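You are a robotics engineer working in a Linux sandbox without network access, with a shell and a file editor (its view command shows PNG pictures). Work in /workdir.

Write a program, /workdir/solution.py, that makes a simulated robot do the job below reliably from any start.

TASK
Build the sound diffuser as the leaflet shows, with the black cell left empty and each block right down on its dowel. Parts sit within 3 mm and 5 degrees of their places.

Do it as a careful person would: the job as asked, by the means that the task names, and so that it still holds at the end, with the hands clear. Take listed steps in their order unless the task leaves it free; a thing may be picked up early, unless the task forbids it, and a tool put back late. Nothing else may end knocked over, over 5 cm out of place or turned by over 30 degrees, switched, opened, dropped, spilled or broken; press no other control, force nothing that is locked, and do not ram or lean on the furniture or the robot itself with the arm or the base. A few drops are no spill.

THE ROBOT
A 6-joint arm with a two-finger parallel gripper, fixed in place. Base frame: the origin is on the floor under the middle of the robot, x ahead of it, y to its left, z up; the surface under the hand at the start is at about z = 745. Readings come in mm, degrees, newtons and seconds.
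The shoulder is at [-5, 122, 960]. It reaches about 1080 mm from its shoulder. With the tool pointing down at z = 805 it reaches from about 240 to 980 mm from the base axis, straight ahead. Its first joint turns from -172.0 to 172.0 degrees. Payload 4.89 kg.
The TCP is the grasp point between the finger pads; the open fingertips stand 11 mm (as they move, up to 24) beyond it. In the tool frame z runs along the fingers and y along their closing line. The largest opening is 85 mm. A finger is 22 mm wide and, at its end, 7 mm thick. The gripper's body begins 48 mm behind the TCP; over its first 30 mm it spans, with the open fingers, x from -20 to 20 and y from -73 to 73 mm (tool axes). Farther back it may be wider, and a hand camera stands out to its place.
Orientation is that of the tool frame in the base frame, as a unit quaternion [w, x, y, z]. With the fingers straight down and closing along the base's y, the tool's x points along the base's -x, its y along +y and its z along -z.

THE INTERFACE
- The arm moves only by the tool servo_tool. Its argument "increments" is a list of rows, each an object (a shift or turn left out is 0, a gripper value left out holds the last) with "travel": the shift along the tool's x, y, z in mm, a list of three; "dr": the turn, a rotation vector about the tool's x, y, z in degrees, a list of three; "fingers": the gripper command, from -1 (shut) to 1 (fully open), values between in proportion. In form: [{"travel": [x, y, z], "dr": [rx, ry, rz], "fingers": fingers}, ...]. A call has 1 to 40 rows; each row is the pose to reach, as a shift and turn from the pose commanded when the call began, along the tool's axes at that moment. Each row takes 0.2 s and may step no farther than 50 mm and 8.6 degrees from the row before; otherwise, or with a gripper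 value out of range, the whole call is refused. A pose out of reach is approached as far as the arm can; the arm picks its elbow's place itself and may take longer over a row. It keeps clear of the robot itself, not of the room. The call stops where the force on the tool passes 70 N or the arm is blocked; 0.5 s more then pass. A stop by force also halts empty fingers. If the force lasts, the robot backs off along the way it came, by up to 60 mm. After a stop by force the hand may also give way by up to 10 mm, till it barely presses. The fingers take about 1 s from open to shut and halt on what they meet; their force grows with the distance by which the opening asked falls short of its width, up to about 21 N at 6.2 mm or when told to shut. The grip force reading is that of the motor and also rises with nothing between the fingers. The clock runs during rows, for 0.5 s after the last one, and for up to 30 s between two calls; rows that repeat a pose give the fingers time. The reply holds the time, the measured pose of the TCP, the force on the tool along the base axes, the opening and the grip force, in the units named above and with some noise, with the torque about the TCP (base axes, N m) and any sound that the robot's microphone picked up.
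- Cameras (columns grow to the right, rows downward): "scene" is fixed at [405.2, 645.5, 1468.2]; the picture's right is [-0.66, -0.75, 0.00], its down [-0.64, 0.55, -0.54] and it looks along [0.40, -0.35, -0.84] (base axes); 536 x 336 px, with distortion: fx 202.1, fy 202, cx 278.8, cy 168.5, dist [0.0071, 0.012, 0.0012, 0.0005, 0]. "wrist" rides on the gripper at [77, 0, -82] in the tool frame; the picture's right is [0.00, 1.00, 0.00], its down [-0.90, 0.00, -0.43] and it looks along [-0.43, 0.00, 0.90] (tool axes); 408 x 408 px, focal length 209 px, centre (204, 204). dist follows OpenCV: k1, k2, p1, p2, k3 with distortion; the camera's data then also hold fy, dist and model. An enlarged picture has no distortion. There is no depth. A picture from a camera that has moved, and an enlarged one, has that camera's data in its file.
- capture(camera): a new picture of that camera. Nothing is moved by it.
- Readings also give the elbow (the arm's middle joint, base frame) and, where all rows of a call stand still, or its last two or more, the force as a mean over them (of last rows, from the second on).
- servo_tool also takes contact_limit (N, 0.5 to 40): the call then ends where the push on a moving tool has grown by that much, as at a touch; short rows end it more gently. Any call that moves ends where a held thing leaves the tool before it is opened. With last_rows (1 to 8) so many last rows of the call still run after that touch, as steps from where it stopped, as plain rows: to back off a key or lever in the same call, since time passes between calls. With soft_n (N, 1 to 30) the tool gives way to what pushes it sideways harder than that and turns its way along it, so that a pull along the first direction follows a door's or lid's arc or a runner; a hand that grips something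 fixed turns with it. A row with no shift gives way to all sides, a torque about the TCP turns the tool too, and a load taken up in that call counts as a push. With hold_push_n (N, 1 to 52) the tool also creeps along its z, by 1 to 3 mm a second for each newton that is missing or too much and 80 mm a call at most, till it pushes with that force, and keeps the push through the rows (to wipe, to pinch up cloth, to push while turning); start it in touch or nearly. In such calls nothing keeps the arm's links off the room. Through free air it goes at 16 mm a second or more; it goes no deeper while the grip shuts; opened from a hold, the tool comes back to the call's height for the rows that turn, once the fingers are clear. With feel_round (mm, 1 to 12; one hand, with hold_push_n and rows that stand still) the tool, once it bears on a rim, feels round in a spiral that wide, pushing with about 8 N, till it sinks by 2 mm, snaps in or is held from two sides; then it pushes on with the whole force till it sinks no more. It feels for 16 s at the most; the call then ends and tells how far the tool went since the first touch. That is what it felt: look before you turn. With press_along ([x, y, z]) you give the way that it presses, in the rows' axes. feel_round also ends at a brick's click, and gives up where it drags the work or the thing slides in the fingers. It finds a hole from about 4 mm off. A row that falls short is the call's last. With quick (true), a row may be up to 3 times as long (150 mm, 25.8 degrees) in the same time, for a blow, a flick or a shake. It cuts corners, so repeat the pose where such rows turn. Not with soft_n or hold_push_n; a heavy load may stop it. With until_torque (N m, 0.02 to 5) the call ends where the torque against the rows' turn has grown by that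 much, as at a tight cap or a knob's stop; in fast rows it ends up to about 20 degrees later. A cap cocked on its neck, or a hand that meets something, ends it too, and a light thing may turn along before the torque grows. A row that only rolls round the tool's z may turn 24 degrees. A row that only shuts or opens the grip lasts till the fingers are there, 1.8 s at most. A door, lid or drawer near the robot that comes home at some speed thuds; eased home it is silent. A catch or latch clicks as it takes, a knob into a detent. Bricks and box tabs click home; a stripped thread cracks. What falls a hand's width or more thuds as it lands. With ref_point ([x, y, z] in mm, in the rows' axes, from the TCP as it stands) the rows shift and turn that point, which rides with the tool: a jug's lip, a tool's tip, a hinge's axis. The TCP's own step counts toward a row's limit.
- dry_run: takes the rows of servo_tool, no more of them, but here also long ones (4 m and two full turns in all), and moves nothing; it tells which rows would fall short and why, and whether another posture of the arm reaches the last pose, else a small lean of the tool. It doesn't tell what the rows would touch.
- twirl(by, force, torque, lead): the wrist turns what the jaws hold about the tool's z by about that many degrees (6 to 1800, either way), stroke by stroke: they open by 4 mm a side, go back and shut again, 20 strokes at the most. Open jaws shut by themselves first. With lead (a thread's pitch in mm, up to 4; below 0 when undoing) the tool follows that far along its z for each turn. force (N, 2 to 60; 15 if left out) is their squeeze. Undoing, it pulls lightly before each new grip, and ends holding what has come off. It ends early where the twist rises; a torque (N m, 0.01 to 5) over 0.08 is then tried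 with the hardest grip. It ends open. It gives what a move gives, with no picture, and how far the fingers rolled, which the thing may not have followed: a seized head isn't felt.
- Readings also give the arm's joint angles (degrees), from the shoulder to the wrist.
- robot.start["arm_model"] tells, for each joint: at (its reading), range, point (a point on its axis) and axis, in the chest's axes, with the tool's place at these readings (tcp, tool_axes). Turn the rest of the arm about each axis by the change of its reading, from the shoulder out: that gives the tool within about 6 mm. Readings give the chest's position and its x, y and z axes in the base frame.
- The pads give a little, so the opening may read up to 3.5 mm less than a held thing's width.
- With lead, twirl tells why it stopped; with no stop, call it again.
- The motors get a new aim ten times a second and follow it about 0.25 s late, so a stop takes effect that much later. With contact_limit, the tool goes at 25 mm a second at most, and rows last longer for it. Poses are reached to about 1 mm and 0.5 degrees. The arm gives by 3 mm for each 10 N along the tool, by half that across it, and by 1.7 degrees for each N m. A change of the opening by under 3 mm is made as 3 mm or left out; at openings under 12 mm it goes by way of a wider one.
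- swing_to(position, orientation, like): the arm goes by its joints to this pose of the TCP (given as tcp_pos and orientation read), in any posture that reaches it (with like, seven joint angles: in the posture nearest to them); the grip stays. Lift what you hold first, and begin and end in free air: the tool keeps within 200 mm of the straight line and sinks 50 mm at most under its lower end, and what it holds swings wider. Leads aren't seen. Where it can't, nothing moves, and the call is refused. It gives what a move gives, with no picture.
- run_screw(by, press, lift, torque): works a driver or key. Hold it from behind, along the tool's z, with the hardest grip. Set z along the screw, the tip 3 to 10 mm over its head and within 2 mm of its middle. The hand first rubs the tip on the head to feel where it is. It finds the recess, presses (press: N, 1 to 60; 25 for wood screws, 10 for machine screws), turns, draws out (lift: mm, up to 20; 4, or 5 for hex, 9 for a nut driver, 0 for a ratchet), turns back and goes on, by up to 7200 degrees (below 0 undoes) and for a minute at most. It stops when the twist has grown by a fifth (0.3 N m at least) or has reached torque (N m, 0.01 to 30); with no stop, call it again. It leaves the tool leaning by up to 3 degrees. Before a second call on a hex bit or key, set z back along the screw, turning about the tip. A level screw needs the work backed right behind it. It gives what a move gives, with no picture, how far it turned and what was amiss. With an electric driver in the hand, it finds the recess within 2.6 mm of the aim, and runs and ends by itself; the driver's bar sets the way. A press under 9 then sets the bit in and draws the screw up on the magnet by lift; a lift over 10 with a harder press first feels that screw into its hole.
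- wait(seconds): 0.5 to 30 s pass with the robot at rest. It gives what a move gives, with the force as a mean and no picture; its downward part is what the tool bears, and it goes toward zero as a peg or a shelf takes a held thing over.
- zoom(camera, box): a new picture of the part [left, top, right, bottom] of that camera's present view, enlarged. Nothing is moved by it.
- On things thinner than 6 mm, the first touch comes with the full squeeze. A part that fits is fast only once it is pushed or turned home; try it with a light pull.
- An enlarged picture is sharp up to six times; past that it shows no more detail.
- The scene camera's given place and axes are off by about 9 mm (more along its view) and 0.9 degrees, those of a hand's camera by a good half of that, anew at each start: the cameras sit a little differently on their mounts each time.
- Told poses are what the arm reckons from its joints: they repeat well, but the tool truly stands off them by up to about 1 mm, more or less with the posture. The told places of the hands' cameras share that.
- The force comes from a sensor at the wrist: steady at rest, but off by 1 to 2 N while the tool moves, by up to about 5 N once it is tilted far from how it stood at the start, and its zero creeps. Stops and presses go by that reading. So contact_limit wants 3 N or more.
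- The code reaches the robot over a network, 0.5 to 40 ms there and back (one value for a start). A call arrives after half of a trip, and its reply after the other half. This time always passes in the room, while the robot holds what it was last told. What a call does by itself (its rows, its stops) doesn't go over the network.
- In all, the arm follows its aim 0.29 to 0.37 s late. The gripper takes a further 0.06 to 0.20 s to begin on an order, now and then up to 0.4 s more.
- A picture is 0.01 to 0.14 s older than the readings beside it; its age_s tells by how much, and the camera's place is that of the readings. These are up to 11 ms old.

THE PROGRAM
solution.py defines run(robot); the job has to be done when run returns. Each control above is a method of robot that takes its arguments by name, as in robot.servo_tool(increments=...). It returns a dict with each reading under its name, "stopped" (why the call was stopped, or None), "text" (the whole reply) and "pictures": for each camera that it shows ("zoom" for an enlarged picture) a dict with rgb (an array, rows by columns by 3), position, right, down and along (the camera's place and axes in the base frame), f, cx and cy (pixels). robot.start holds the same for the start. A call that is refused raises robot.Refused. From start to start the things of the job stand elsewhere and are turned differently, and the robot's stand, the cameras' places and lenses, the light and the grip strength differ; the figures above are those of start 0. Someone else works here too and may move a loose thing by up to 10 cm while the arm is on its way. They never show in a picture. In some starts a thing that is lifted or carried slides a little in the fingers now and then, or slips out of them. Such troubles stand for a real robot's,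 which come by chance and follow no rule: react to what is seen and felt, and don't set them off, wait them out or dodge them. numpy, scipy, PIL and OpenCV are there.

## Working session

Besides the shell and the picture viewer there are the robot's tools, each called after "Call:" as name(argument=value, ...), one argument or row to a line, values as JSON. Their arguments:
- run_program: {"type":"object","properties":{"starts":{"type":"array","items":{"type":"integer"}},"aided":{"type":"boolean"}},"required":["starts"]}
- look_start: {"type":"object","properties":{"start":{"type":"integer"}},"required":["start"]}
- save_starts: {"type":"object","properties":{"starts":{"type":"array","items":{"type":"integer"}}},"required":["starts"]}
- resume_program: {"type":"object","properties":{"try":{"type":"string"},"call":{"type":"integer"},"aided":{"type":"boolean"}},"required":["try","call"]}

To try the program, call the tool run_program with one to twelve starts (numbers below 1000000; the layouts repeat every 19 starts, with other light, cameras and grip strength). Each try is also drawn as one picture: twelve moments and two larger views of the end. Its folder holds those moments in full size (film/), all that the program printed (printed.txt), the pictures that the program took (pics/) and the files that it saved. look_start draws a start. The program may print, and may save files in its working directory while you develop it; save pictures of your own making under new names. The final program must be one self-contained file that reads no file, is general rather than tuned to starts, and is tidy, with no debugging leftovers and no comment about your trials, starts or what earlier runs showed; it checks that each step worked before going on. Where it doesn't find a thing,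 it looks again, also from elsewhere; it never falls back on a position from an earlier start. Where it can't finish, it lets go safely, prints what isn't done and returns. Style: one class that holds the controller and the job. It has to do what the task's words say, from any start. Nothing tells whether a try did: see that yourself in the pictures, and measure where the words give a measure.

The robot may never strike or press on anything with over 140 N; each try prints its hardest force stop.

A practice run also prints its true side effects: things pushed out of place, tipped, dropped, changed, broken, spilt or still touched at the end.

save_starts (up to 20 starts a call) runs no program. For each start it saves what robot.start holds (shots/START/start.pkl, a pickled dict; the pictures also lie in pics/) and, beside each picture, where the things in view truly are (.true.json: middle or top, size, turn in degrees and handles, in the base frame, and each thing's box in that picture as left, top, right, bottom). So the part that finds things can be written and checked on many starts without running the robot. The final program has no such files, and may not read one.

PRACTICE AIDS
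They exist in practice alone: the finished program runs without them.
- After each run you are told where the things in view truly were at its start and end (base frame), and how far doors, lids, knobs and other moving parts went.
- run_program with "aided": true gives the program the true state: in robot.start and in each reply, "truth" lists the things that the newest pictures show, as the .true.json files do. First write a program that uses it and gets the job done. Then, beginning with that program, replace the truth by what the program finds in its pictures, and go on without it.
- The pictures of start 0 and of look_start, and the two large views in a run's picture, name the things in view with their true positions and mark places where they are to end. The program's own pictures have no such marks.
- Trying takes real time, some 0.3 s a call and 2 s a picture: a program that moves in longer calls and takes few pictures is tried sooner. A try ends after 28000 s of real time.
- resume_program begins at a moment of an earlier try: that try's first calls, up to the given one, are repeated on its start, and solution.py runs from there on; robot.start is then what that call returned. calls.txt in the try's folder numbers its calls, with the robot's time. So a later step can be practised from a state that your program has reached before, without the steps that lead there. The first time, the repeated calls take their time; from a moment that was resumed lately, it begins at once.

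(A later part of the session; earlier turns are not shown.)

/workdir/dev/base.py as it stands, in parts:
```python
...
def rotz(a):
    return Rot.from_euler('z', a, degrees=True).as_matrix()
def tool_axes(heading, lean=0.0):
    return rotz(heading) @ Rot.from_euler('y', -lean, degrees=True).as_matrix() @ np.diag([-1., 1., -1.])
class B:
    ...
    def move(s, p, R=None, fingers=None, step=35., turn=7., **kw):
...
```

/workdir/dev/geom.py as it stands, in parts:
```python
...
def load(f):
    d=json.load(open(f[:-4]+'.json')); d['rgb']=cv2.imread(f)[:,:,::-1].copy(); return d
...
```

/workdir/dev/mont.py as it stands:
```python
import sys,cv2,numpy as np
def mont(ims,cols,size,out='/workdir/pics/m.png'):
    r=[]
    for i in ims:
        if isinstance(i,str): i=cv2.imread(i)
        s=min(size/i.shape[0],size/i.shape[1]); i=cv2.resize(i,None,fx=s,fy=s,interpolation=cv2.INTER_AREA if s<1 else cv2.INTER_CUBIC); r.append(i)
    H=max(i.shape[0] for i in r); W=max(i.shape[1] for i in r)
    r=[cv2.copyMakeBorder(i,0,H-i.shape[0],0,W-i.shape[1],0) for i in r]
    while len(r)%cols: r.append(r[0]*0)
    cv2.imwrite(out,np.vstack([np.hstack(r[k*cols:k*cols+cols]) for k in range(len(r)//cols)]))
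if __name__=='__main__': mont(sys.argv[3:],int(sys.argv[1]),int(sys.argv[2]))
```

```bash
cd /workdir; d=$(ls -d runs/*_start1 | tail -1); ls $d; cut -c1-420 $d/log.txt | grep -v "850\. *\] ->"; python3 dev/mont.py 4 380 $(ls $d/pics/*.png | tail -n +3)
```

```text
calls.txt
film
film.png
log.txt
pics
printed.txt
solution.py
move [ 264.5  482.5 1100. ] -> [ 264.3  482.5 1100. ] rot err [0. 0. 0.] None [0.1, 0.0, 0.0] 85.1 0.1 1.1
move [450 265 850] -> [450.  264.5 849.9] rot err [0.23 0.   0.  ] None [0.0, 0.4, 0.4] 0.0 24.8 4.2
zero [449.9 264.8 850.2] [0.001, 0.0, 1.0, 0.001]
zero [449.9 264.8 850.2] [0.001, 0.0, 1.0, 0.001]
zero [449.9 264.8 850.2] [0.001, 0.0, 1.0, 0.001]
zero [449.9 264.8 850.2] [0.001, 0.0, 1.0, 0.001]
0.3 [449.9 264.8 850.2] [0.001, 0.0, 1.0, 0.001]
0.3 [449.9 264.8 850.2] [0.001, 0.0, 1.0, 0.001]
0.3 [449.2 265.2 850.3] [0.001, 0.0, 1.0, 0.001]
0.3 [449.2 265.1 850.3] [0.001, 0.0, 1.0, 0.001]
rot [449.3 265.2 850.3] [-0.004, 0.0, 1.0, -0.001]
rot [449.3 265.1 850.3] [-0.004, 0.0, 1.0, -0.001]
rot [449.3 265.1 850.3] [-0.004, 0.0, 1.0, -0.001]
move [450 265 850] -> [449.3 265.1 850.3] rot err [-0.11 -0.35  0.09] None [0.1, 0.0, 0.1] 0.0 24.6 17.7
move [450 265 780] -> [450.4 265.7 779.7] rot err [0.23 0.23 0.  ] None [-0.1, -0.1, 0.3] 0.0 24.6 19.3
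move [450 265 760] -> [450.  264.6 769. ] rot err [0. 0. 0.] stopped in row 8: the force on the tool changed by as much as was asked; the commanded pose now lies on the row's line, as far along as the tool got [0.2, 0.1, 0.4] 0.0 25.8 21.4
table t: 21.4 | tcp_pos: [450.0, 264.6, 769.0] | orientation: [-0.001, -0.013, 1.0, 0.001] | force: [0.2, 0.1, 0.4] | ft_torque: [0.0, -0.03, 0.02] | finger_gap: 0.0 | grasp_force: 25.8 | joint angles: [17.6, 22.2, 0.0, 128.6, 150.7, 89.9, 16.1] | elbow: [211.0, 54.9, 1352.9] | joints allow a turn about the tool's z of: [150.0, -190.0] | chest position: [-0.2, 0.0, 960.1] | chest axes: [[1.0, 0.0, 0.0], [0.0, 1.0, 0.
move [450 265 850] -> [449.5 265.  850.2] rot err [0. 0. 0.] None [0.3, 0.0, -0.1] 0.0 24.8 22.9
move [511.  201.5 800. ] -> [510.9 201.6 800.1] rot err [0. 0. 0.] None [-0.2, 0.0, 1.0] 0.0 24.9 25.7
move [511.  201.5 775. ] -> [511.3 201.7 784.1] rot err [0. 0. 0.] stopped in row 11: the force on the tool changed by as much as was asked; the commanded pose now lies on the row's line, as far along as the tool got [-0.2, 0.0, 0.8] 0.0 25.3 28.5
black t: 28.5 | tcp_pos: [511.3, 201.7, 784.1] | orientation: [-0.001, -0.013, 1.0, 0.001] | force: [-0.2, 0.0, 0.8] | ft_torque: [-0.01, -0.01, 0.02] | finger_gap: 0.0 | grasp_force: 25.3 | joint angles: [8.3, 22.2, 0.0, 124.4, 146.5, 89.9, 6.9] | elbow: [218.1, 29.7, 1354.1] | joints allow a turn about the tool's z of: [160.0, -180.0] | chest position: [-0.2, 0.0, 960.1] | chest axes: [[1.0, 0.0, 0.0], [0.0, 1.0, 0
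move [571.  264.5 800. ] -> [570.7 264.1 800.1] rot err [0.11 0.12 0.  ] None [0.1, 0.3, 0.6] 0.0 25.0 32.7
move [571.  264.5 775. ] -> [571.2 264.4 784.2] rot err [0. 0. 0.] stopped in row 11: the force on the tool changed by as much as was asked; the commanded pose now lies on the row's line, as far along as the tool got [0.3, 0.3, 0.8] 0.0 25.0 35.4
plate t: 35.4 | tcp_pos: [571.2, 264.4, 784.2] | orientation: [-0.001, -0.013, 1.0, 0.001] | force: [0.3, 0.3, 0.8] | ft_torque: [-0.03, -0.02, 0.02] | finger_gap: 0.0 | grasp_force: 25.0 | joint angles: [13.9, 29.8, 0.0, 110.8, 140.5, 89.9, 12.4] | elbow: [262.9, 57.0, 1329.0] | joints allow a turn about the tool's z of: [160.0, -180.0] | chest position: [-0.2, 0.0, 960.1] | chest axes: [[1.0, 0.0, 0.0], [0.0, 1.0, 
move [482.5 262.3 805. ] -> [482.7 262.9 804.4] rot err [ 0.   -0.11  0.  ] None [-0.1, 0.0, 0.8] 0.0 24.8 39.5
move [482.5 262.3 785. ] -> [482.3 262.9 793.9] rot err [0. 0. 0.] stopped in row 9: the force on the tool changed by as much as was asked; the commanded pose now lies on the row's line, as far along as the tool got [0.2, 0.1, 0.9] 0.0 25.3 41.8
frame t: 41.8 | tcp_pos: [482.3, 262.9, 793.9] | orientation: [0.0, -0.012, 1.0, -0.003] | force: [0.2, 0.1, 0.9] | ft_torque: [-0.01, 0.01, 0.02] | finger_gap: 0.0 | grasp_force: 25.3 | joint angles: [16.5, 21.2, 0.0, 123.5, 144.6, 90.4, 15.0] | elbow: [205.1, 50.2, 1356.1] | joints allow a turn about the tool's z of: [160.0, -190.0] | chest position: [-0.2, 0.0, 960.1] | chest axes: [[1.0, 0.0, 0.0], [0.0, 1.0, 0.0
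move [591.  285.5 808. ] -> [591.1 285.7 807.4] rot err [0. 0. 0.] None [0.0, 0.0, 0.4] 0.0 24.8 46.1
move [591.  285.5 785. ] -> [590.9 285.4 797.9] rot err [0. 0. 0.] stopped in row 8: the force on the tool changed by as much as was asked; the commanded pose now lies on the row's line, as far along as the tool got [0.1, 0.1, 0.5] 0.0 21.0 48.3
dowel t: 48.3 | tcp_pos: [590.9, 285.4, 797.9] | orientation: [0.001, -0.008, 1.0, 0.002] | force: [0.1, 0.1, 0.5] | ft_torque: [-0.01, -0.01, 0.01] | finger_gap: 0.0 | grasp_force: 21.0 | joint angles: [15.4, 30.8, 0.0, 105.8, 136.8, 89.9, 14.4] | elbow: [268.0, 64.9, 1325.1] | joints allow a turn about the tool's z of: [160.0, -190.0] | chest position: [-0.2, 0.0, 960.1] | chest axes: [[1.0, 0.0, 0.0], [0.0, 1.0, 0
move [553 408 880] -> [552.2 408.1 879.3] rot err [-0.09  0.14  0.29] None [0.2, -0.3, -0.2] 59.6 0.1 51.3
move [553 408 786] -> [553.3 407.9 785.6] rot err [-0.02 -0.11  0.  ] None [0.0, 0.0, 0.6] 59.6 0.1 52.9
move [553.3 407.9 785.6] -> [553.2 408.  785.8] rot err [0. 0. 0.] None [0.1, 0.1, 0.8] 40.0 31.2 54.6
move [553 408 880] -> [552.8 407.8 880.1] rot err [0. 0. 0.] None [0.0, 0.1, -0.2] 40.0 31.4 56.2
move [591.  285.5 860. ] -> [591.4 285.8 860.8] rot err [ 0.11  0.   -0.14] None [0.1, 0.4, -0.3] 40.0 31.0 58.0
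move [591.  285.5 820. ] -> [590.7 285.3 819.7] rot err [ 0.11  0.   -0.14] None [0.0, 0.4, 0.1] 40.0 30.9 59.3
[{'name': 'short diffuser block', 'centre': [590.0, 286.0, 794.0], 'size': [40.0, 40.0, 30.0], 'yaw': 92.0, 'tilt': 0, 'foot_top_z': [779.0, 809.0]}]
move [591.  285.5 790. ] -> [590.6 285.5 800.9] rot err [0. 0. 0.] stopped in row 16: the force on the tool changed by as much as was asked; the commanded pose now lies on the row's line, as far along as the tool got [0.0, 0.3, 1.2] 40.0 31.2 63.1
t: 63.1 | tcp_pos: [590.6, 285.5, 800.9] | orientation: [0.0, -0.011, 1.0, 0.001] | force: [0.0, 0.3, 1.2] | ft_torque: [-0.04, -0.05, 0.03] | finger_gap: 40.0 | grasp_force: 31.2 | joint angles: [15.4, 30.6, 0.0, 105.6, 136.2, 89.9, 14.1] | elbow: [267.0, 64.1, 1326.0] | joints allow a turn about the tool's z of: [160.0, -190.0] | chest position: [-0.2, 0.0, 960.1] | chest axes: [[1.0, 0.0, 0.0], [0.0, 1.0, 0.0], [0
[{'name': 'short diffuser block', 'centre': [590.0, 286.0, 775.0], 'size': [40.0, 40.0, 30.0], 'yaw': 92.0, 'tilt': 0, 'foot_top_z': [760.0, 790.0]}, {'name': 'short diffuser block', 'centre': [577.0, 119.0, 760.0], 'size': [40.0, 40.0, 30.0], 'yaw': -87.0, 'tilt': 0, 'foot_top_z': [745.0, 775.0]}, {'name': 'short diffuser block', 'centre': [684.0, 100.0, 760.0], 'size': [40.0, 40.0, 30.0], 'yaw': -90.0, 'tilt': 0, '
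move [591.  285.5 790. ] -> [590.7 285.4 800.4] rot err [0. 0. 0.] stopped in row 8: the force on the tool changed by as much as was asked; the commanded pose now lies on the row's line, as far along as the tool got [-0.1, 0.1, 0.1] 40.0 30.4 65.3
t: 65.3 | tcp_pos: [590.7, 285.4, 800.4] | orientation: [0.0, -0.011, 1.0, 0.001] | force: [-0.1, 0.1, 0.1] | ft_torque: [-0.02, -0.01, 0.03] | finger_gap: 40.0 | grasp_force: 30.4 | joint angles: [15.4, 30.6, 0.0, 105.7, 136.3, 89.9, 14.1] | elbow: [267.0, 64.1, 1326.0] | joints allow a turn about the tool's z of: [160.0, -190.0] | chest position: [-0.2, 0.0, 960.1] | chest axes: [[1.0, 0.0, 0.0], [0.0, 1.0, 0.0], [
move [590.7 285.4 800.4] -> [590.7 285.4 800.4] rot err [ 0.   -0.11 -0.  ] None [0.2, 0.0, 0.6] 56.0 0.1 66.8
move [590.7 285.4 860.4] -> [590.7 285.4 860.1] rot err [-0.    0.11  0.  ] None [-0.1, 0.1, 0.0] 56.0 0.3 68.1
[{'name': 'diffuser board', 'centre': [571.0, 265.0, 759.0], 'size': [189.0, 189.0, 29.0], 'yaw': 1.0, 'tilt': 0, 'foot_top_z': [745.0, 774.0]}, {'name': 'short diffuser block', 'centre': [590.0, 286.0, 775.0], 'size': [40.0, 40.0, 30.0], 'yaw': 91.0, 'tilt': 0, 'foot_top_z': [760.0, 790.0]}, {'name': 'short diffuser block', 'centre': [577.0, 119.0, 760.0], 'size': [40.0, 40.0, 30.0], 'yaw': -87.0, 'tilt': 0, 'foot_t
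```

View /workdir/pics/m.png

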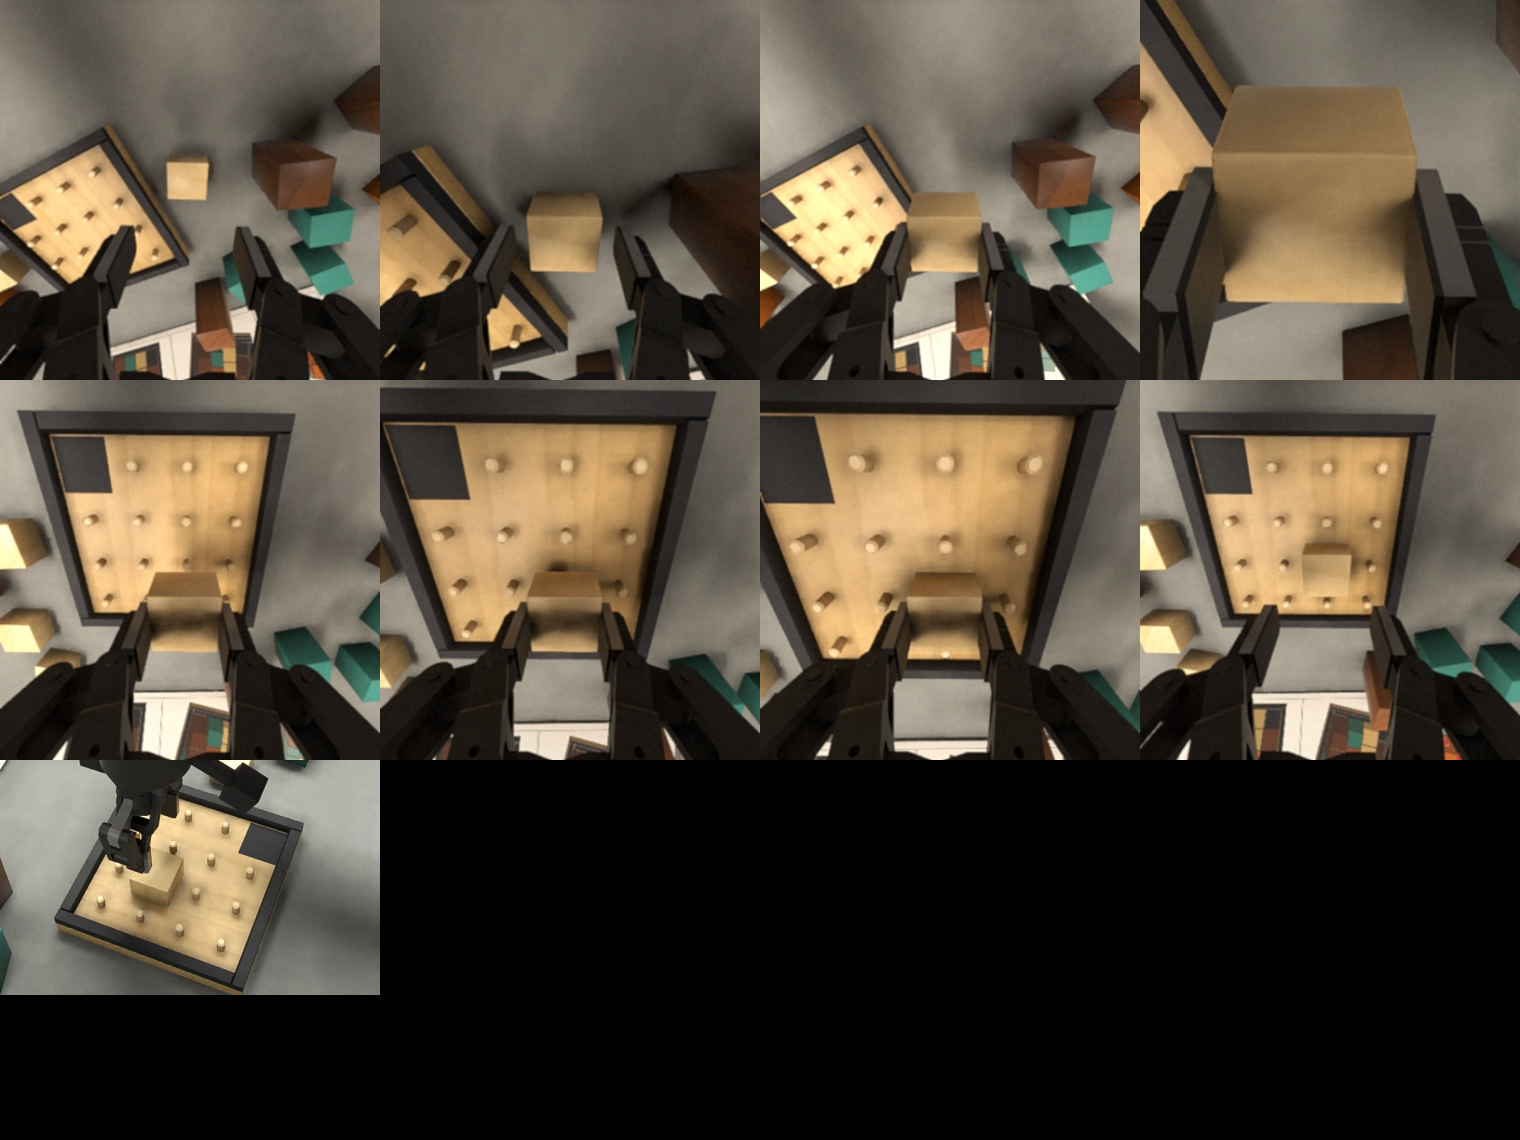

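```bash
cd /workdir; cat dev/base.py > solution.py; cat >> solution.py <<'E'
import sys
def run(robot):
    sys.stdout=open('log.txt','w')
    b = B(robot)
    S = robot.start['pictures']['scene']
    def zs(P,half):
        v=np.array([S['right'],S['down'],S['along']])@(np.array(P)-S['position']); u=v[:2]/v[2]*S['f']+[S['cx'],S['cy']]; h=half*S['f']/v[2]
        robot.zoom(camera='scene',box=[float(u[0]-h*1.6),float(u[1]-h),float(u[0]+h*1.6),float(u[1]+h)])
    b.move([500,300,1050], tool_axes(0))
    P=np.array([620,200,1050.])
    def face(P,roll):
        d=(P-S['position']); d/=np.linalg.norm(d)
        z=np.array([0,0,-1.])-d*(-d[2]); z/=np.linalg.norm(z)
        x=d; return np.stack([x,np.cross(z,x),z],1)@rotz(roll)
    b.move(P, tool_axes(60)); 
    b.move(P, tool_axes(110)); 
    R=face(P,0)
    for g in (1,0.32,-0.06):
        b.move(P,R,fingers=g); b.move(P,R); zs(P-R[:,2]*50,100); print(b.p,b.R)
    R=face(P,90); b.move(P,R); zs(P-R[:,2]*70,130); print(b.p,b.R)
    b.move([553,408,950], tool_axes(65-90), fingers=0.4)
    b.move([553,408,782])
    b.move(b.p, fingers=-1)
    b.move([553,408,950])
    b.move([553,330,1050],tool_axes(60))
    b.move([553,330,1100],tool_axes(110,70))
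    b.move([520,420,1200],tool_axes(110,110))
    zs(b.p+b.R[:,2]*30,50); print(b.p,b.R)
    robot.capture(camera='wrist')
    b.move([553,330,1100],tool_axes(110,70))
    b.move([553,330,1050],tool_axes(60))
    b.move([553,408,850], tool_axes(65-90))
    b.move([553,408,770],contact_limit=5,step=5)
    b.move(b.p, fingers=0.4)
    b.move([553,408,950])
    sys.stdout.close(); sys.stdout=sys.__stdout__
E
```

```text
(no output)
```

Call:
run_program(
  starts=[1],
)

```text
start 1: the program ran to its end; ended at 53 s after 29 calls; force stops 0; side effects: none; picture: runs/006_start1/film.png
truly, at the start (base frame, mm): diffuser board middle [571.0, 265.0, 759.0], turned 1.0 degrees; short diffuser block middle [553.0, 408.0, 760.0], turned 65.0 degrees; short diffuser block middle [577.0, 119.0, 760.0], turned -87.0 degrees; medium diffuser block middle [704.0, 424.0, 771.0], turned -73.0 degrees; short diffuser block middle [684.0, 100.0, 760.0], turned -90.0 degrees; long diffuser block middle [744.0, 361.0, 782.0], turned -93.0 degrees; short diffuser block middle [751.0, 121.0, 760.0], turned -104.0 degrees; long diffuser block middle [575.0, 497.0, 782.0], turned -107.0 degrees; medium diffuser block middle [522.0, 60.0, 771.0], turned 178.0 degrees; medium diffuser block middle [649.0, 522.0, 771.0], turned -102.0 degrees; longest diffuser block middle [668.0, -10.0, 793.0], turned -107.0 degrees; medium diffuser block middle [725.0, 514.0, 771.0], turned -81.0 degrees; longest diffuser block middle [626.0, 56.0, 793.0], turned -88.0 degrees; long diffuser block middle [554.0, 593.0, 782.0], turned -68.0 degrees; long diffuser block middle [573.0, -6.0, 782.0], turned 15.0 degrees; longest diffuser block middle [663.0, 613.0, 793.0], turned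 -59.0 degrees
truly, at the end (base frame, mm): diffuser board middle [571.0, 265.0, 759.0], turned 1.0 degrees; short diffuser block middle [554.0, 408.0, 760.0], turned 65.0 degrees; short diffuser block middle [577.0, 119.0, 760.0], turned -87.0 degrees; medium diffuser block middle [704.0, 424.0, 771.0], turned -73.0 degrees; short diffuser block middle [684.0, 100.0, 760.0], turned -90.0 degrees; long diffuser block middle [744.0, 361.0, 782.0], turned -93.0 degrees; short diffuser block middle [751.0, 121.0, 760.0], turned -104.0 degrees; long diffuser block middle [575.0, 497.0, 782.0], turned -107.0 degrees; medium diffuser block middle [522.0, 60.0, 771.0], turned 178.0 degrees; medium diffuser block middle [649.0, 522.0, 771.0], turned -102.0 degrees; longest diffuser block middle [668.0, -10.0, 793.0], turned -107.0 degrees; medium diffuser block middle [725.0, 514.0, 771.0], turned -81.0 degrees; longest diffuser block middle [626.0, 56.0, 793.0], turned -88.0 degrees; long diffuser block middle [554.0, 593.0, 782.0], turned -68.0 degrees; long diffuser block middle [573.0, -6.0, 782.0], turned 15.0 degrees; longest diffuser block middle [663.0, 613.0, 793.0], turned -59.0 degrees
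```

```bash
cd /workdir; d=$(ls -d runs/*_start1 | tail -1); grep ^move $d/log.txt | cut -c1-130 | awk 'NR==5||NR==10||NR==18'; python3 dev/mont.py 3 536 $(ls $d/pics/*zoom.png) $(ls $d/film/*.png | head -4| tail -1); ls $d/film | head -3
```

```text
move [ 620.  200. 1050.] -> [ 620.   200.3 1049.5] rot err [ 0.14 -0.23  0.07] None [-1.4, -0.1, -1.3] 85.1 0.0 11.2
move [ 620.  200. 1050.] -> [ 619.9  200.1 1049.8] rot err [ 0.   -0.38  0.01] None [-0.9, 0.0, -1.6] 40.3 0.1 19.3
move [ 553  330 1100] -> [ 553.5  330.6 1099.7] rot err [-0.12 -0.24  0.03] None [-0.7, 1.3, -1.4] 40.0 30.9 38.8
00_0s.png
01_5s.png
02_11s.png
```

View /workdir/pics/m.png

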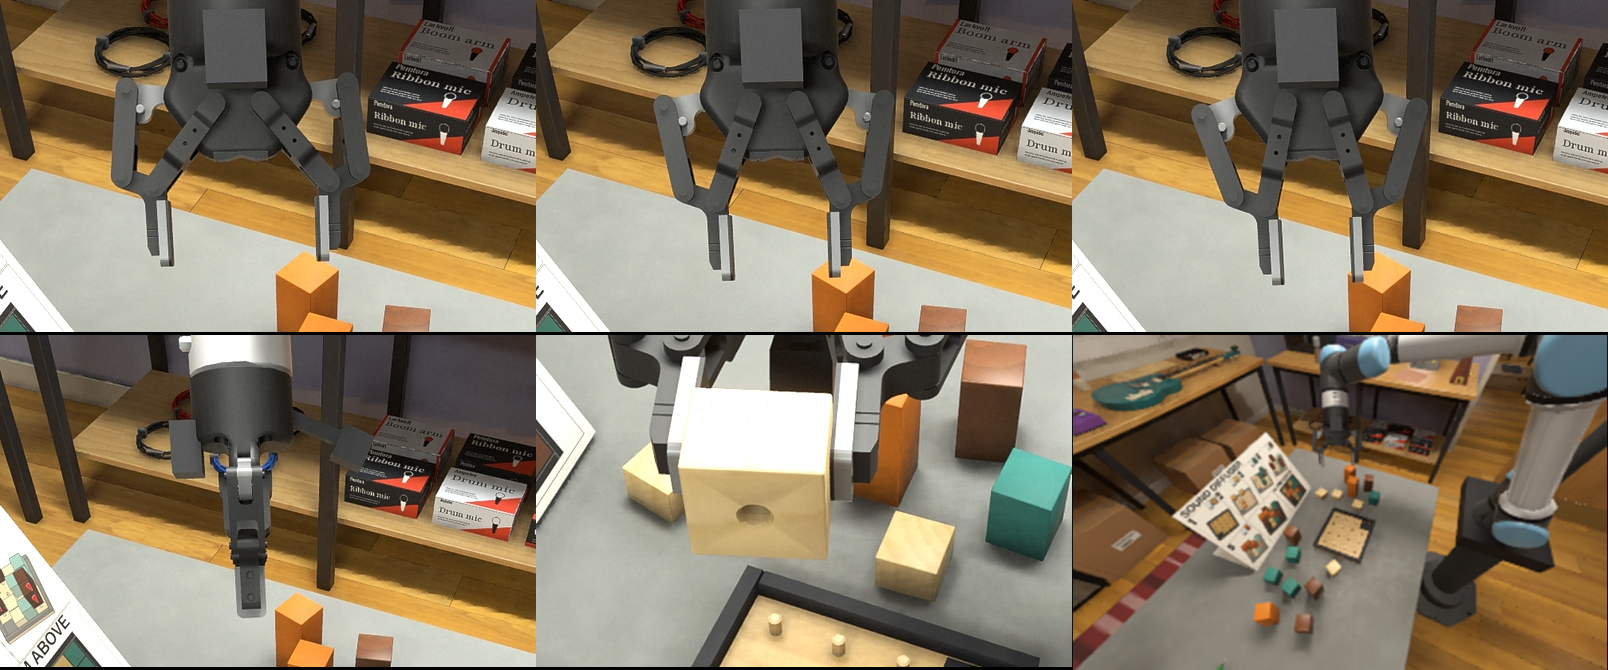

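```bash
cd /workdir; cat > dev/grid.py <<'E'
import glob,json,cv2,numpy as np,re
d='runs/006_start1'
fs=sorted(glob.glob(d+'/pics/*zoom.png'))
txt=open(d+'/log.txt').read()
txt='\n'.join(l for l in txt.split('\n') if not l.startswith('move'))
nums=np.array([float(x) for x in re.findall(r'-?\d+\.\d*(?:e[-+]\d+)?',txt)]).reshape(-1,12)
out=[]
for k,ax in ((1,1),(3,0)):
    c=json.load(open(fs[k][:-4]+'.json')); im=cv2.imread(fs[k]); p=nums[k,:3]; R=nums[k,3:].reshape(3,3)
    a,z=np.meshgrid(np.arange(-110,110,.3),np.arange(-190,50,.3)); L=np.zeros(a.shape+(3,)); L[...,ax]=a; L[...,2]=z
    v=(L@R.T+p-c['position'])@np.array([c['right'],c['down'],c['along']]).T; u=v[...,:2]/v[...,2:]*c['f']+[c['cx'],c['cy']]
    o=cv2.remap(im,u[...,0].astype('f'),u[...,1].astype('f'),cv2.INTER_CUBIC); o=(255*(o/255.)**.6).astype(np.uint8)
    for t in range(-100,101,20):
        x=int((t+110)/.3); cv2.line(o,(x,0),(x,800),(0,0,255),1); cv2.putText(o,str(t),(x,12),0,.4,(255,255,255))
    for t in range(-180,41,20):
        y=int((t+190)/.3); cv2.line(o,(0,y),(800,y),(0,0,255),1); cv2.putText(o,str(t),(0,y),0,.4,(255,255,255))
    out.append(o)
cv2.imwrite('pics/m.png',np.hstack(out))
E
python3 dev/grid.py
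```

```text
(no output)
```

View /workdir/pics/m.png

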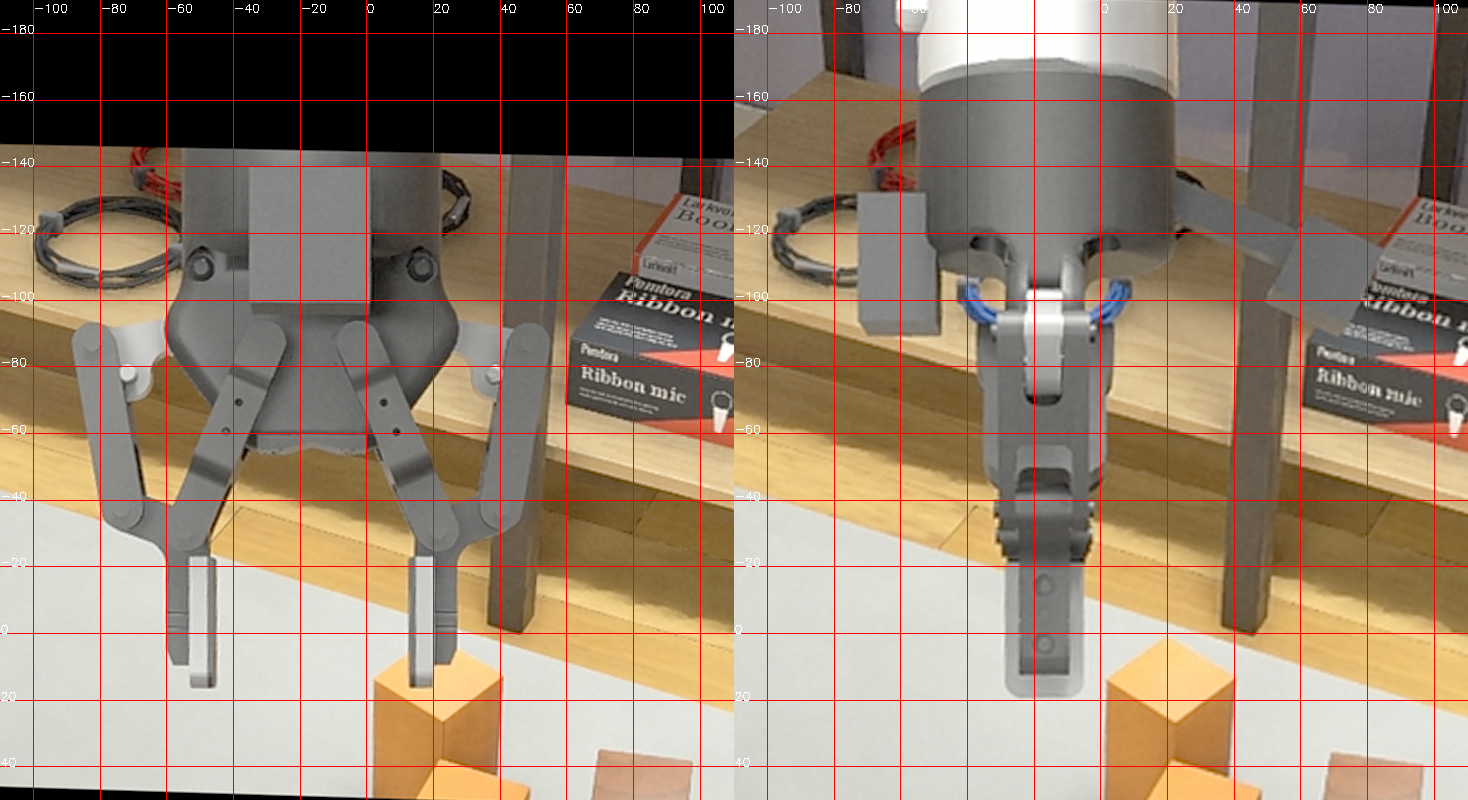

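```bash
cd /workdir; ls runs/006_start1/film | tr '\n' ' '; python3 - <<'E'
import cv2,pickle,sys
sys.path.insert(0,'dev')
from mont import mont
f=cv2.imread('runs/006_start1/film.png'); print(f.shape)
ims=[f[int(f.shape[0]*.55):]]
mont(ims,1,1100,'pics/m1.png')
mont([cv2.cvtColor(pickle.load(open(f'shots/{s}/start.pkl','rb'))['pictures']['scene']['rgb'],cv2.COLOR_RGB2BGR) for s in (12,16,15,5)],2,600)
E
```

```text
00_0s.png 01_5s.png 02_11s.png 03_11s.png 04_19s.png 05_27s.png 06_32s.png 07_37s.png 08_46s.png 09_46s.png 10_51s.png 11_53s.png (1000, 1280, 3)
```

View /workdir/pics/m1.png

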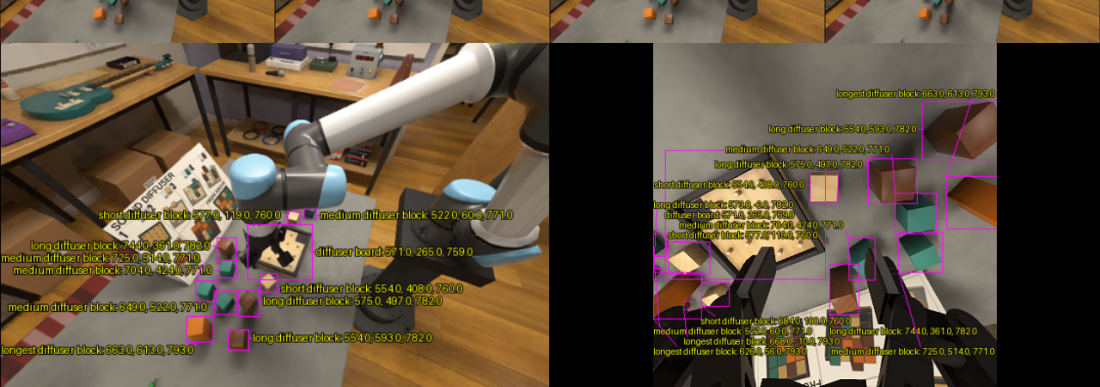

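View /workdir/pics/m.png

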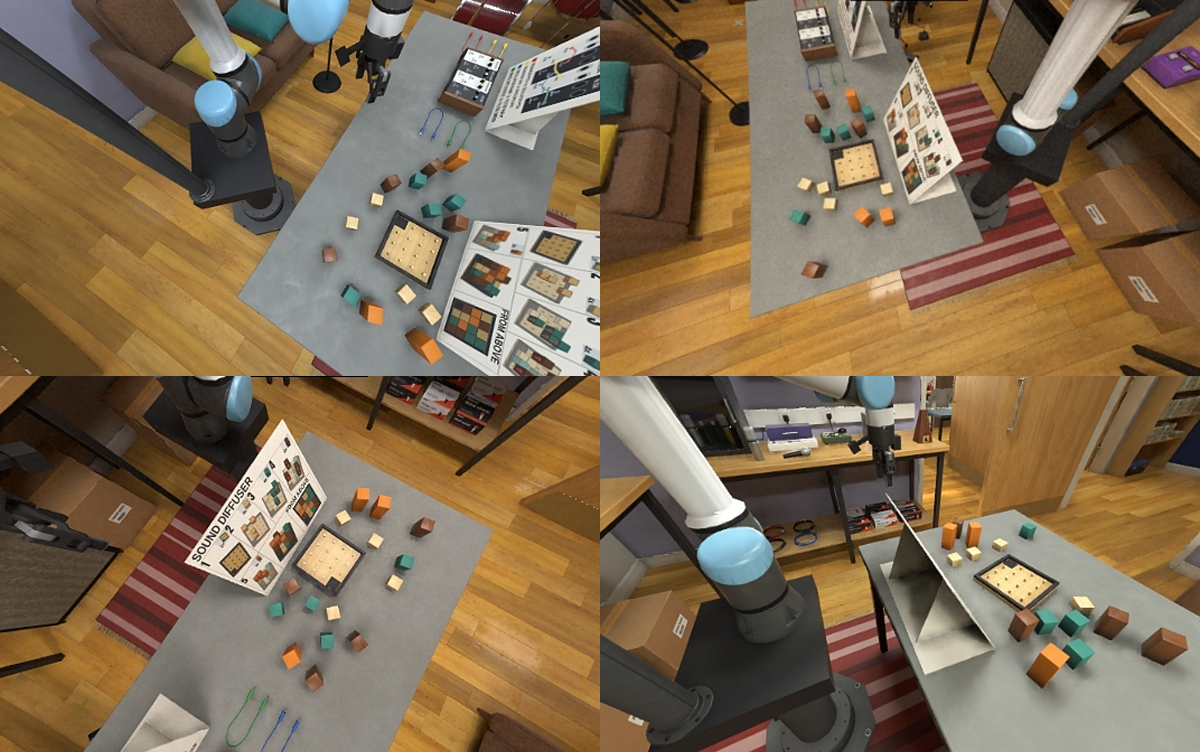

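```bash
cd /workdir; cat runs/004_start20/pics/000_scene.json; echo; cat dev/base.py > solution.py; cat >> solution.py <<'E'
import sys
def run(robot):
    sys.stdout=open('log.txt','w')
    b = B(robot)
    b.move([620,34,1050])
    b.move([700,0,1100],tool_axes(-30,20))
    b.move([700,0,1100],tool_axes(60,20))
    b.move([700,0,1100],tool_axes(120,30))
    b.move([650,50,1150],tool_axes(135,70))
    robot.capture(camera='wrist')
    b.move([650,0,1100],tool_axes(140,95))
    robot.capture(camera='wrist')
    sys.stdout.close(); sys.stdout=sys.__stdout__
E
```

```text
{"position": [61.6, 497.6, 1315.1], "right": [-0.2035, -0.9791, 0.0], "down": [-0.3691, 0.0767, -0.9262], "along": [0.9069, -0.1885, -0.377], "f": 219.0, "cx": 278.8, "cy": 168.5, "fy": 218.9, "dist": [0.0071, 0.012, 0.0012, 0.0005, 0], "model": "radial", "age_s": 0.072}
```

Call:
run_program(
  starts=[3],
  aided=true,
)

```text
start 3: the program ran to its end; ended at 13 s after 8 calls; force stops 0; side effects: none; picture: runs/007_start3/film.png
truly, at the start (base frame, mm): diffuser board middle [740.0, 263.0, 759.0], turned 84.0 degrees; short diffuser block middle [692.0, 508.0, 760.0], turned -98.0 degrees; short diffuser block middle [552.0, 151.0, 760.0], turned -122.0 degrees; medium diffuser block middle [697.0, 420.0, 771.0], turned -59.0 degrees; short diffuser block middle [682.0, 97.0, 760.0], turned -98.0 degrees; long diffuser block middle [787.0, 426.0, 782.0], turned -114.0 degrees; short diffuser block middle [748.0, 76.0, 760.0], turned -110.0 degrees; long diffuser block middle [561.0, 364.0, 782.0], turned -85.0 degrees; medium diffuser block middle [445.0, 98.0, 771.0], turned 121.0 degrees; medium diffuser block middle [599.0, 493.0, 771.0], turned -105.0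 degrees; longest diffuser block middle [679.0, 26.0, 793.0], turned 24.0 degrees; medium diffuser block middle [890.0, 493.0, 771.0], turned -119.0 degrees; longest diffuser block middle [827.0, 35.0, 793.0], turned -87.0 degrees; long diffuser block middle [582.0, 585.0, 782.0], turned -98.0 degrees; long diffuser block middle [556.0, -104.0, 782.0], turned 166.0 degrees; longest diffuser block middle [821.0, 637.0, 793.0], turned 162.0 degrees
truly, at the end (base frame, mm): diffuser board middle [740.0, 263.0, 759.0], turned 84.0 degrees; short diffuser block middle [692.0, 508.0, 760.0], turned -98.0 degrees; short diffuser block middle [552.0, 151.0, 760.0], turned -122.0 degrees; medium diffuser block middle [697.0, 420.0, 771.0], turned -59.0 degrees; short diffuser block middle [682.0, 97.0, 760.0], turned -98.0 degrees; long diffuser block middle [787.0, 426.0, 782.0], turned -114.0 degrees; short diffuser block middle [748.0, 76.0, 760.0], turned -110.0 degrees; long diffuser block middle [561.0, 364.0, 782.0], turned -85.0 degrees; medium diffuser block middle [445.0, 98.0, 771.0], turned 121.0 degrees; medium diffuser block middle [599.0, 493.0, 771.0], turned -105.0 degrees; longest diffuser block middle [679.0, 26.0, 793.0], turned 24.0 degrees; medium diffuser block middle [890.0, 493.0, 771.0], turned -119.0 degrees; longest diffuser block middle [827.0, 35.0, 793.0], turned -87.0 degrees; long diffuser block middle [582.0, 585.0, 782.0], turned -98.0 degrees; long diffuser block middle [556.0, -104.0, 782.0], turned 166.0 degrees; longest diffuser block middle [821.0, 637.0, 793.0], turned 162.0 degrees
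```

```bash
cd /workdir; d=$(ls -d runs/*_start3 | tail -1); cut -c1-140 $d/log.txt|tail -3; python3 dev/mont.py 2 560 $(ls $d/pics/*wrist.png | tail -n +2)
```

```text
move [ 700    0 1100] -> [ 7.0000e+02 -3.0000e-01  1.1001e+03] rot err [0.02 0.12 0.12] None [1.1, 1.2, -2.1] 85.2 0.1 9.6
move [ 650   50 1150] -> [ 650.6   50.4 1149.3] rot err [-0.05 -0.21 -0.02] None [3.5, 2.8, -5.2] 85.2 0.0 11.8
move [ 650    0 1100] -> [ 650.2   19.1 1118. ] rot err [ -2.01 -10.35  -2.54] None [3.9, 3.7, -6.3] 85.2 0.3 13.3
```

View /workdir/pics/m.png

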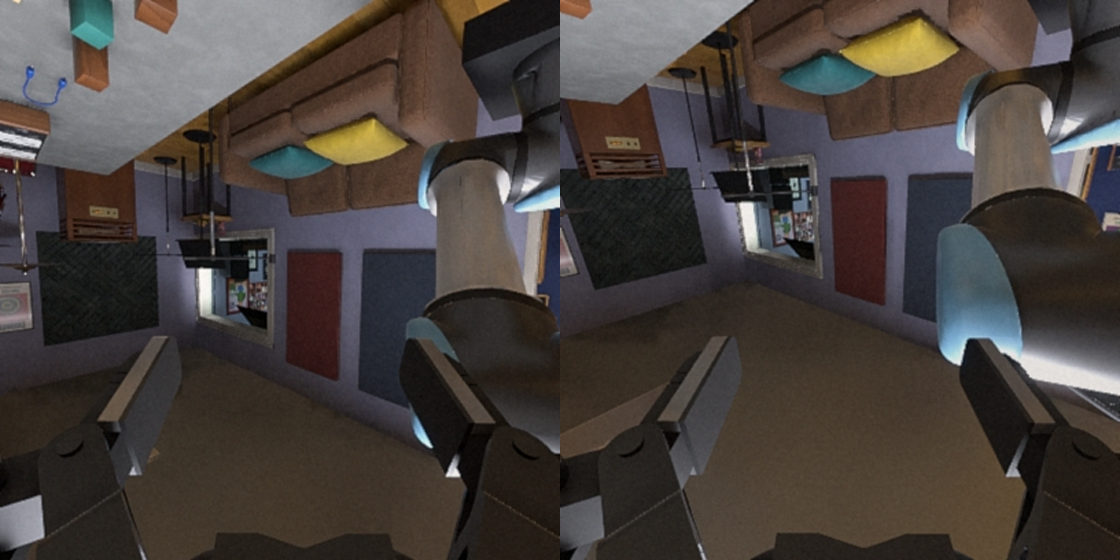

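```bash
cd /workdir; cat > dev/colstat.py <<'E'
import json,pickle,numpy as np,cv2
from scipy.spatial.transform import Rotation as Rot
def wb(rgb):
    f=cv2.GaussianBlur(rgb.astype(np.float32),(0,0),1)[::3,::3].reshape(-1,3)+4
    f=f[(f.min(1)>60)&(f.max(1)<235)]
    l=np.log(f); c=l-l.mean(1,keepdims=True); m=np.zeros(3)
    for r in (.25,.15,.08,.05): m=np.median(c[np.linalg.norm(c-m,axis=1)<r],axis=0)
    return m,np.median(l[np.linalg.norm(c-m,axis=1)<.05].mean(1))
S={}
for s in range(19):
    d=pickle.load(open(f'shots/{s}/start.pkl','rb'))
    for c in ('wrist','scene'):
        p=d['pictures'][c]; m,lv=wb(p['rgb'])
        if c=='wrist': print(s,m.round(2),int(np.exp(lv)),end='; ')
        for t in json.load(open(f'shots/{s}/pics/000_{c}.true.json'))['things']:
            if 'block' not in t['name']: continue
            x0,y0,x1,y1=t['box']; w,h=x1-x0,y1-y0
            if min(w,h)<10: continue
            px=p['rgb'][int(y0+.38*h):int(y0+.62*h)+1,int(x0+.38*w):int(x0+.62*w)+1].reshape(-1,3).astype(float)
            l=np.log(px+4)-m; l=l[px.max(1)>25]
            if len(l): S.setdefault((c,t['name'].split()[0]),[]).append(np.c_[l[:,0]-l[:,1],l[:,1]-l[:,2],l[:,0]-lv][np.random.randint(len(l),size=30)])
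print()
img=np.zeros((600,1200,3),np.uint8)
for (c,k),v in S.items():
    v=np.vstack(v); print(c,k,len(v),'\n',np.percentile(v,[8,25,50,75,92],axis=0).T.round(2).tolist())
    col=dict(short=(150,255,255),medium=(200,200,0),long=(80,80,255),longest=(0,150,255))[k]
    for a,b,l in v:
        cv2.circle(img,(int(300+a*200),int(500-b*250)),1,col,-1)
        if a>0: cv2.circle(img,(int(700+(a+b)*180),int(200-l*150)),1,col,-1)
for t in np.arange(-1.5,1.6,.5): cv2.line(img,(int(300+t*200),0),(int(300+t*200),600),(70,70,70)); cv2.line(img,(0,int(500-t*250)),(620,int(500-t*250)),(70,70,70)); cv2.line(img,(int(700+(t+1.5)*180),0),(int(700+(t+1.5)*180),600),(70,70,70)); cv2.line(img,(700,int(200-t*150)),(1200,int(200-t*150)),(70,70,70))
cv2.imwrite('pics/m.png',img)
E
python3 dev/colstat.py
cat > dev/leaf.py <<'E'
import json,cv2,numpy as np,sys
from scipy.spatial.transform import Rotation as Rot
out=[]
for f,m in (('runs/004_start1/pics/031_wrist.png',[2.138,-3.342,7.389,-0.284,0.145,-0.727]),('runs/004_start1/pics/003_wrist.png',[2.138,-3.342,7.389,-0.284,0.145,-0.727])):
    d=json.load(open(f[:-4]+'.json')); im=cv2.imread(f); m=np.array(m)
    lean=np.radians(float(sys.argv[1])); yaw=np.radians(-87)
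    r=np.array([np.cos(yaw),np.sin(yaw),0]); back=np.array([-r[1],r[0],0]); up=back*np.sin(lean)+np.array([0,0,np.cos(lean)])
    foot=np.array([905,312,745])-back*float(sys.argv[2])
    a,b=np.meshgrid(np.arange(-230,230,.7),np.arange(330,-30,-.7)); P=foot+a[...,None]*r+b[...,None]*up
    v=(P-d['position'])@np.array([d['right'],d['down'],d['along']]).T; v=(v-m[:3])@Rot.from_rotvec(m[3:],degrees=True).as_matrix()
    u=v[...,:2]/v[...,2:]*d['f']+203.5
    o=cv2.remap(im,u[...,0].astype('f'),u[...,1].astype('f'),cv2.INTER_CUBIC)
    for t in range(-200,201,50): x=int((t+230)/.7); cv2.line(o,(x,0),(x,800),(0,0,255),1); cv2.putText(o,str(t),(x,12),0,.4,(0,255,0))
    for t in range(0,301,50): y=int((330-t)/.7); cv2.line(o,(0,y),(800,y),(0,0,255),1); cv2.putText(o,str(t),(0,y),0,.4,(0,255,0))
    out.append(o)
cv2.imwrite('pics/m1.png',np.hstack(out))
E
python3 dev/leaf.py 25 62
```

```text
0 [-0.02  0.02 -0.01] 143; Traceback (most recent call last):
  File "/workdir/dev/colstat.py", line 17, in <module>
    x0,y0,x1,y1=t['box']; w,h=x1-x0,y1-y0
                ~^^^^^^^
KeyError: 'box'
```

View /workdir/pics/m.png

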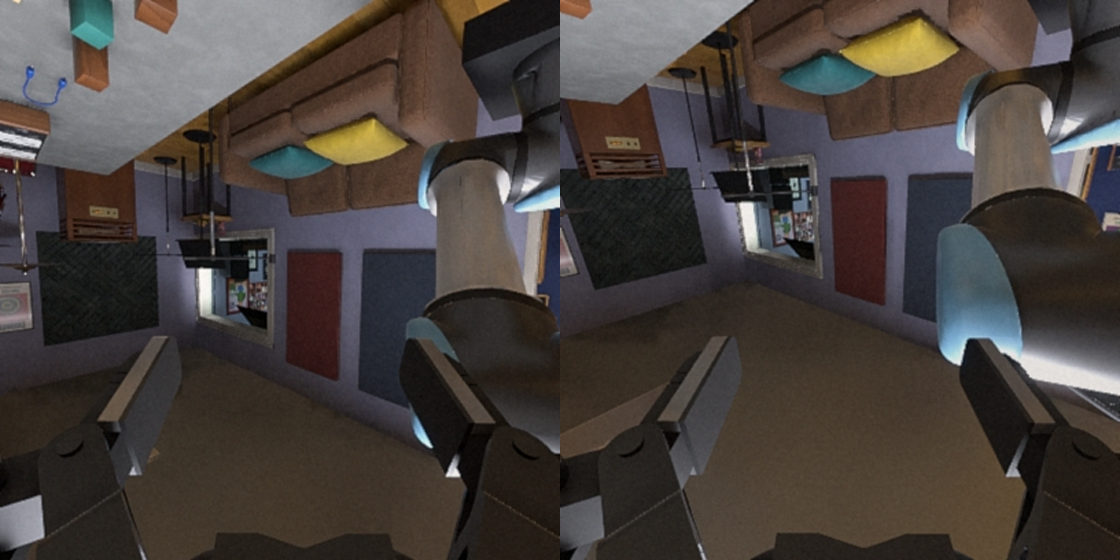

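View /workdir/pics/m1.png

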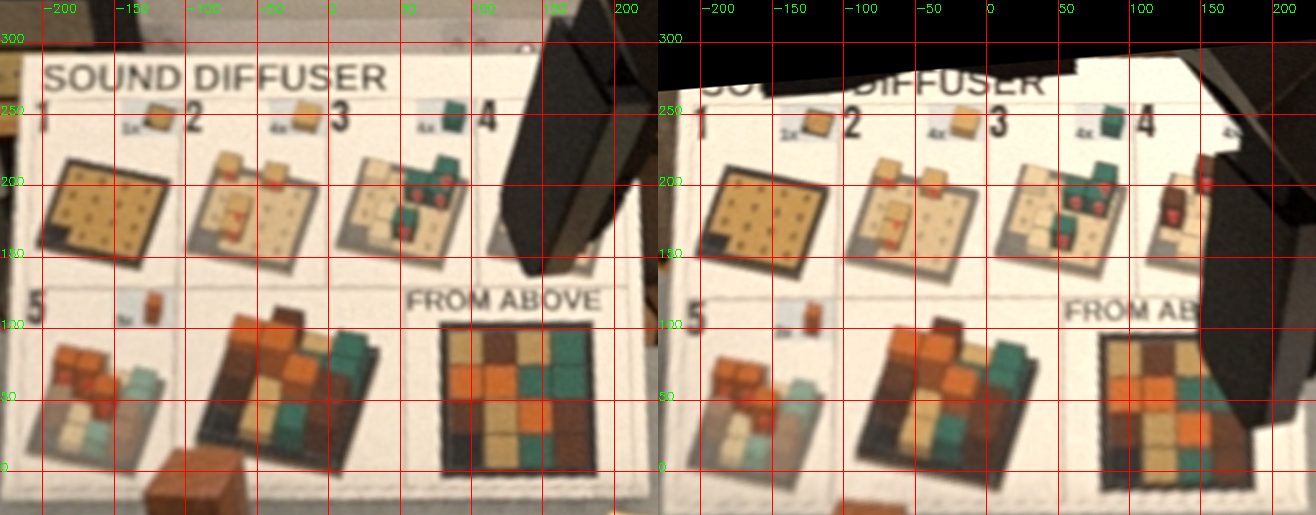

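```bash
cd /workdir; sed -i "s/if 'block' not in t\['name'\]: continue/if 'block' not in t['name'] or 'box' not in t: continue/" dev/colstat.py; python3 dev/colstat.py; python3 dev/leaf.py 30 78
```

```text
0 [-0.02  0.02 -0.01] 143; 1 [ 0.06  0.01 -0.08] 143; 2 [ 0.07  0.01 -0.08] 142; 3 [-0.02 -0.01  0.02] 145; 4 [ 0.08  0.02 -0.1 ] 140; 5 [ 0.01  0.02 -0.03] 156; 6 [ 0.09  0.01 -0.1 ] 152; 7 [ 0.   -0.01  0.  ] 145; 8 [ 0.03  0.   -0.03] 162; 9 [ 0.07  0.02 -0.09] 145; 10 [-0.    0.01 -0.01] 112; 11 [ 0.03  0.01 -0.03] 139; 12 [-0.  0. -0.] 116; 13 [ 0.01  0.01 -0.03] 146; 14 [ 0.02  0.01 -0.04] 164; 15 [ 0.03  0.01 -0.03] 158; 16 [ 0.05  0.01 -0.05] 159; 17 [ 0.04  0.02 -0.06] 124; 18 [ 0.05  0.01 -0.07] 134; 
wrist short 1680 
 [[-0.02, 0.02, 0.08, 0.13, 0.18], [0.14, 0.17, 0.22, 0.26, 0.35], [-0.29, 0.33, 0.52, 0.57, 0.64]]
wrist medium 1770 
 [[-0.73, -0.67, -0.61, -0.55, -0.48], [0.02, 0.04, 0.05, 0.07, 0.09], [-1.5, -1.29, -1.09, -0.57, -0.39]]
wrist long 1620 
 [[0.27, 0.34, 0.41, 0.45, 0.48], [0.15, 0.23, 0.37, 0.43, 0.48], [-0.91, -0.75, -0.56, -0.31, -0.03]]
wrist longest 1110 
 [[0.42, 0.56, 0.59, 0.61, 0.64], [0.53, 0.9, 0.97, 1.03, 1.13], [-0.4, -0.16, 0.02, 0.11, 0.22]]
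scene short 2220 
 [[-0.04, 0.01, 0.06, 0.1, 0.14], [0.08, 0.16, 0.2, 0.24, 0.29], [0.04, 0.35, 0.47, 0.54, 0.58]]
scene medium 2250 
 [[-0.73, -0.65, -0.6, -0.54, -0.49], [0.03, 0.03, 0.05, 0.07, 0.09], [-1.41, -1.2, -0.66, -0.5, -0.42]]
scene long 2280 
 [[0.28, 0.34, 0.4, 0.44, 0.49], [0.16, 0.23, 0.35, 0.42, 0.49], [-0.86, -0.66, -0.46, -0.02, 0.12]]
scene longest 1710 
 [[0.42, 0.53, 0.57, 0.6, 0.64], [0.62, 0.85, 0.95, 1.0, 1.11], [-0.3, -0.05, 0.07, 0.22, 0.49]]
```

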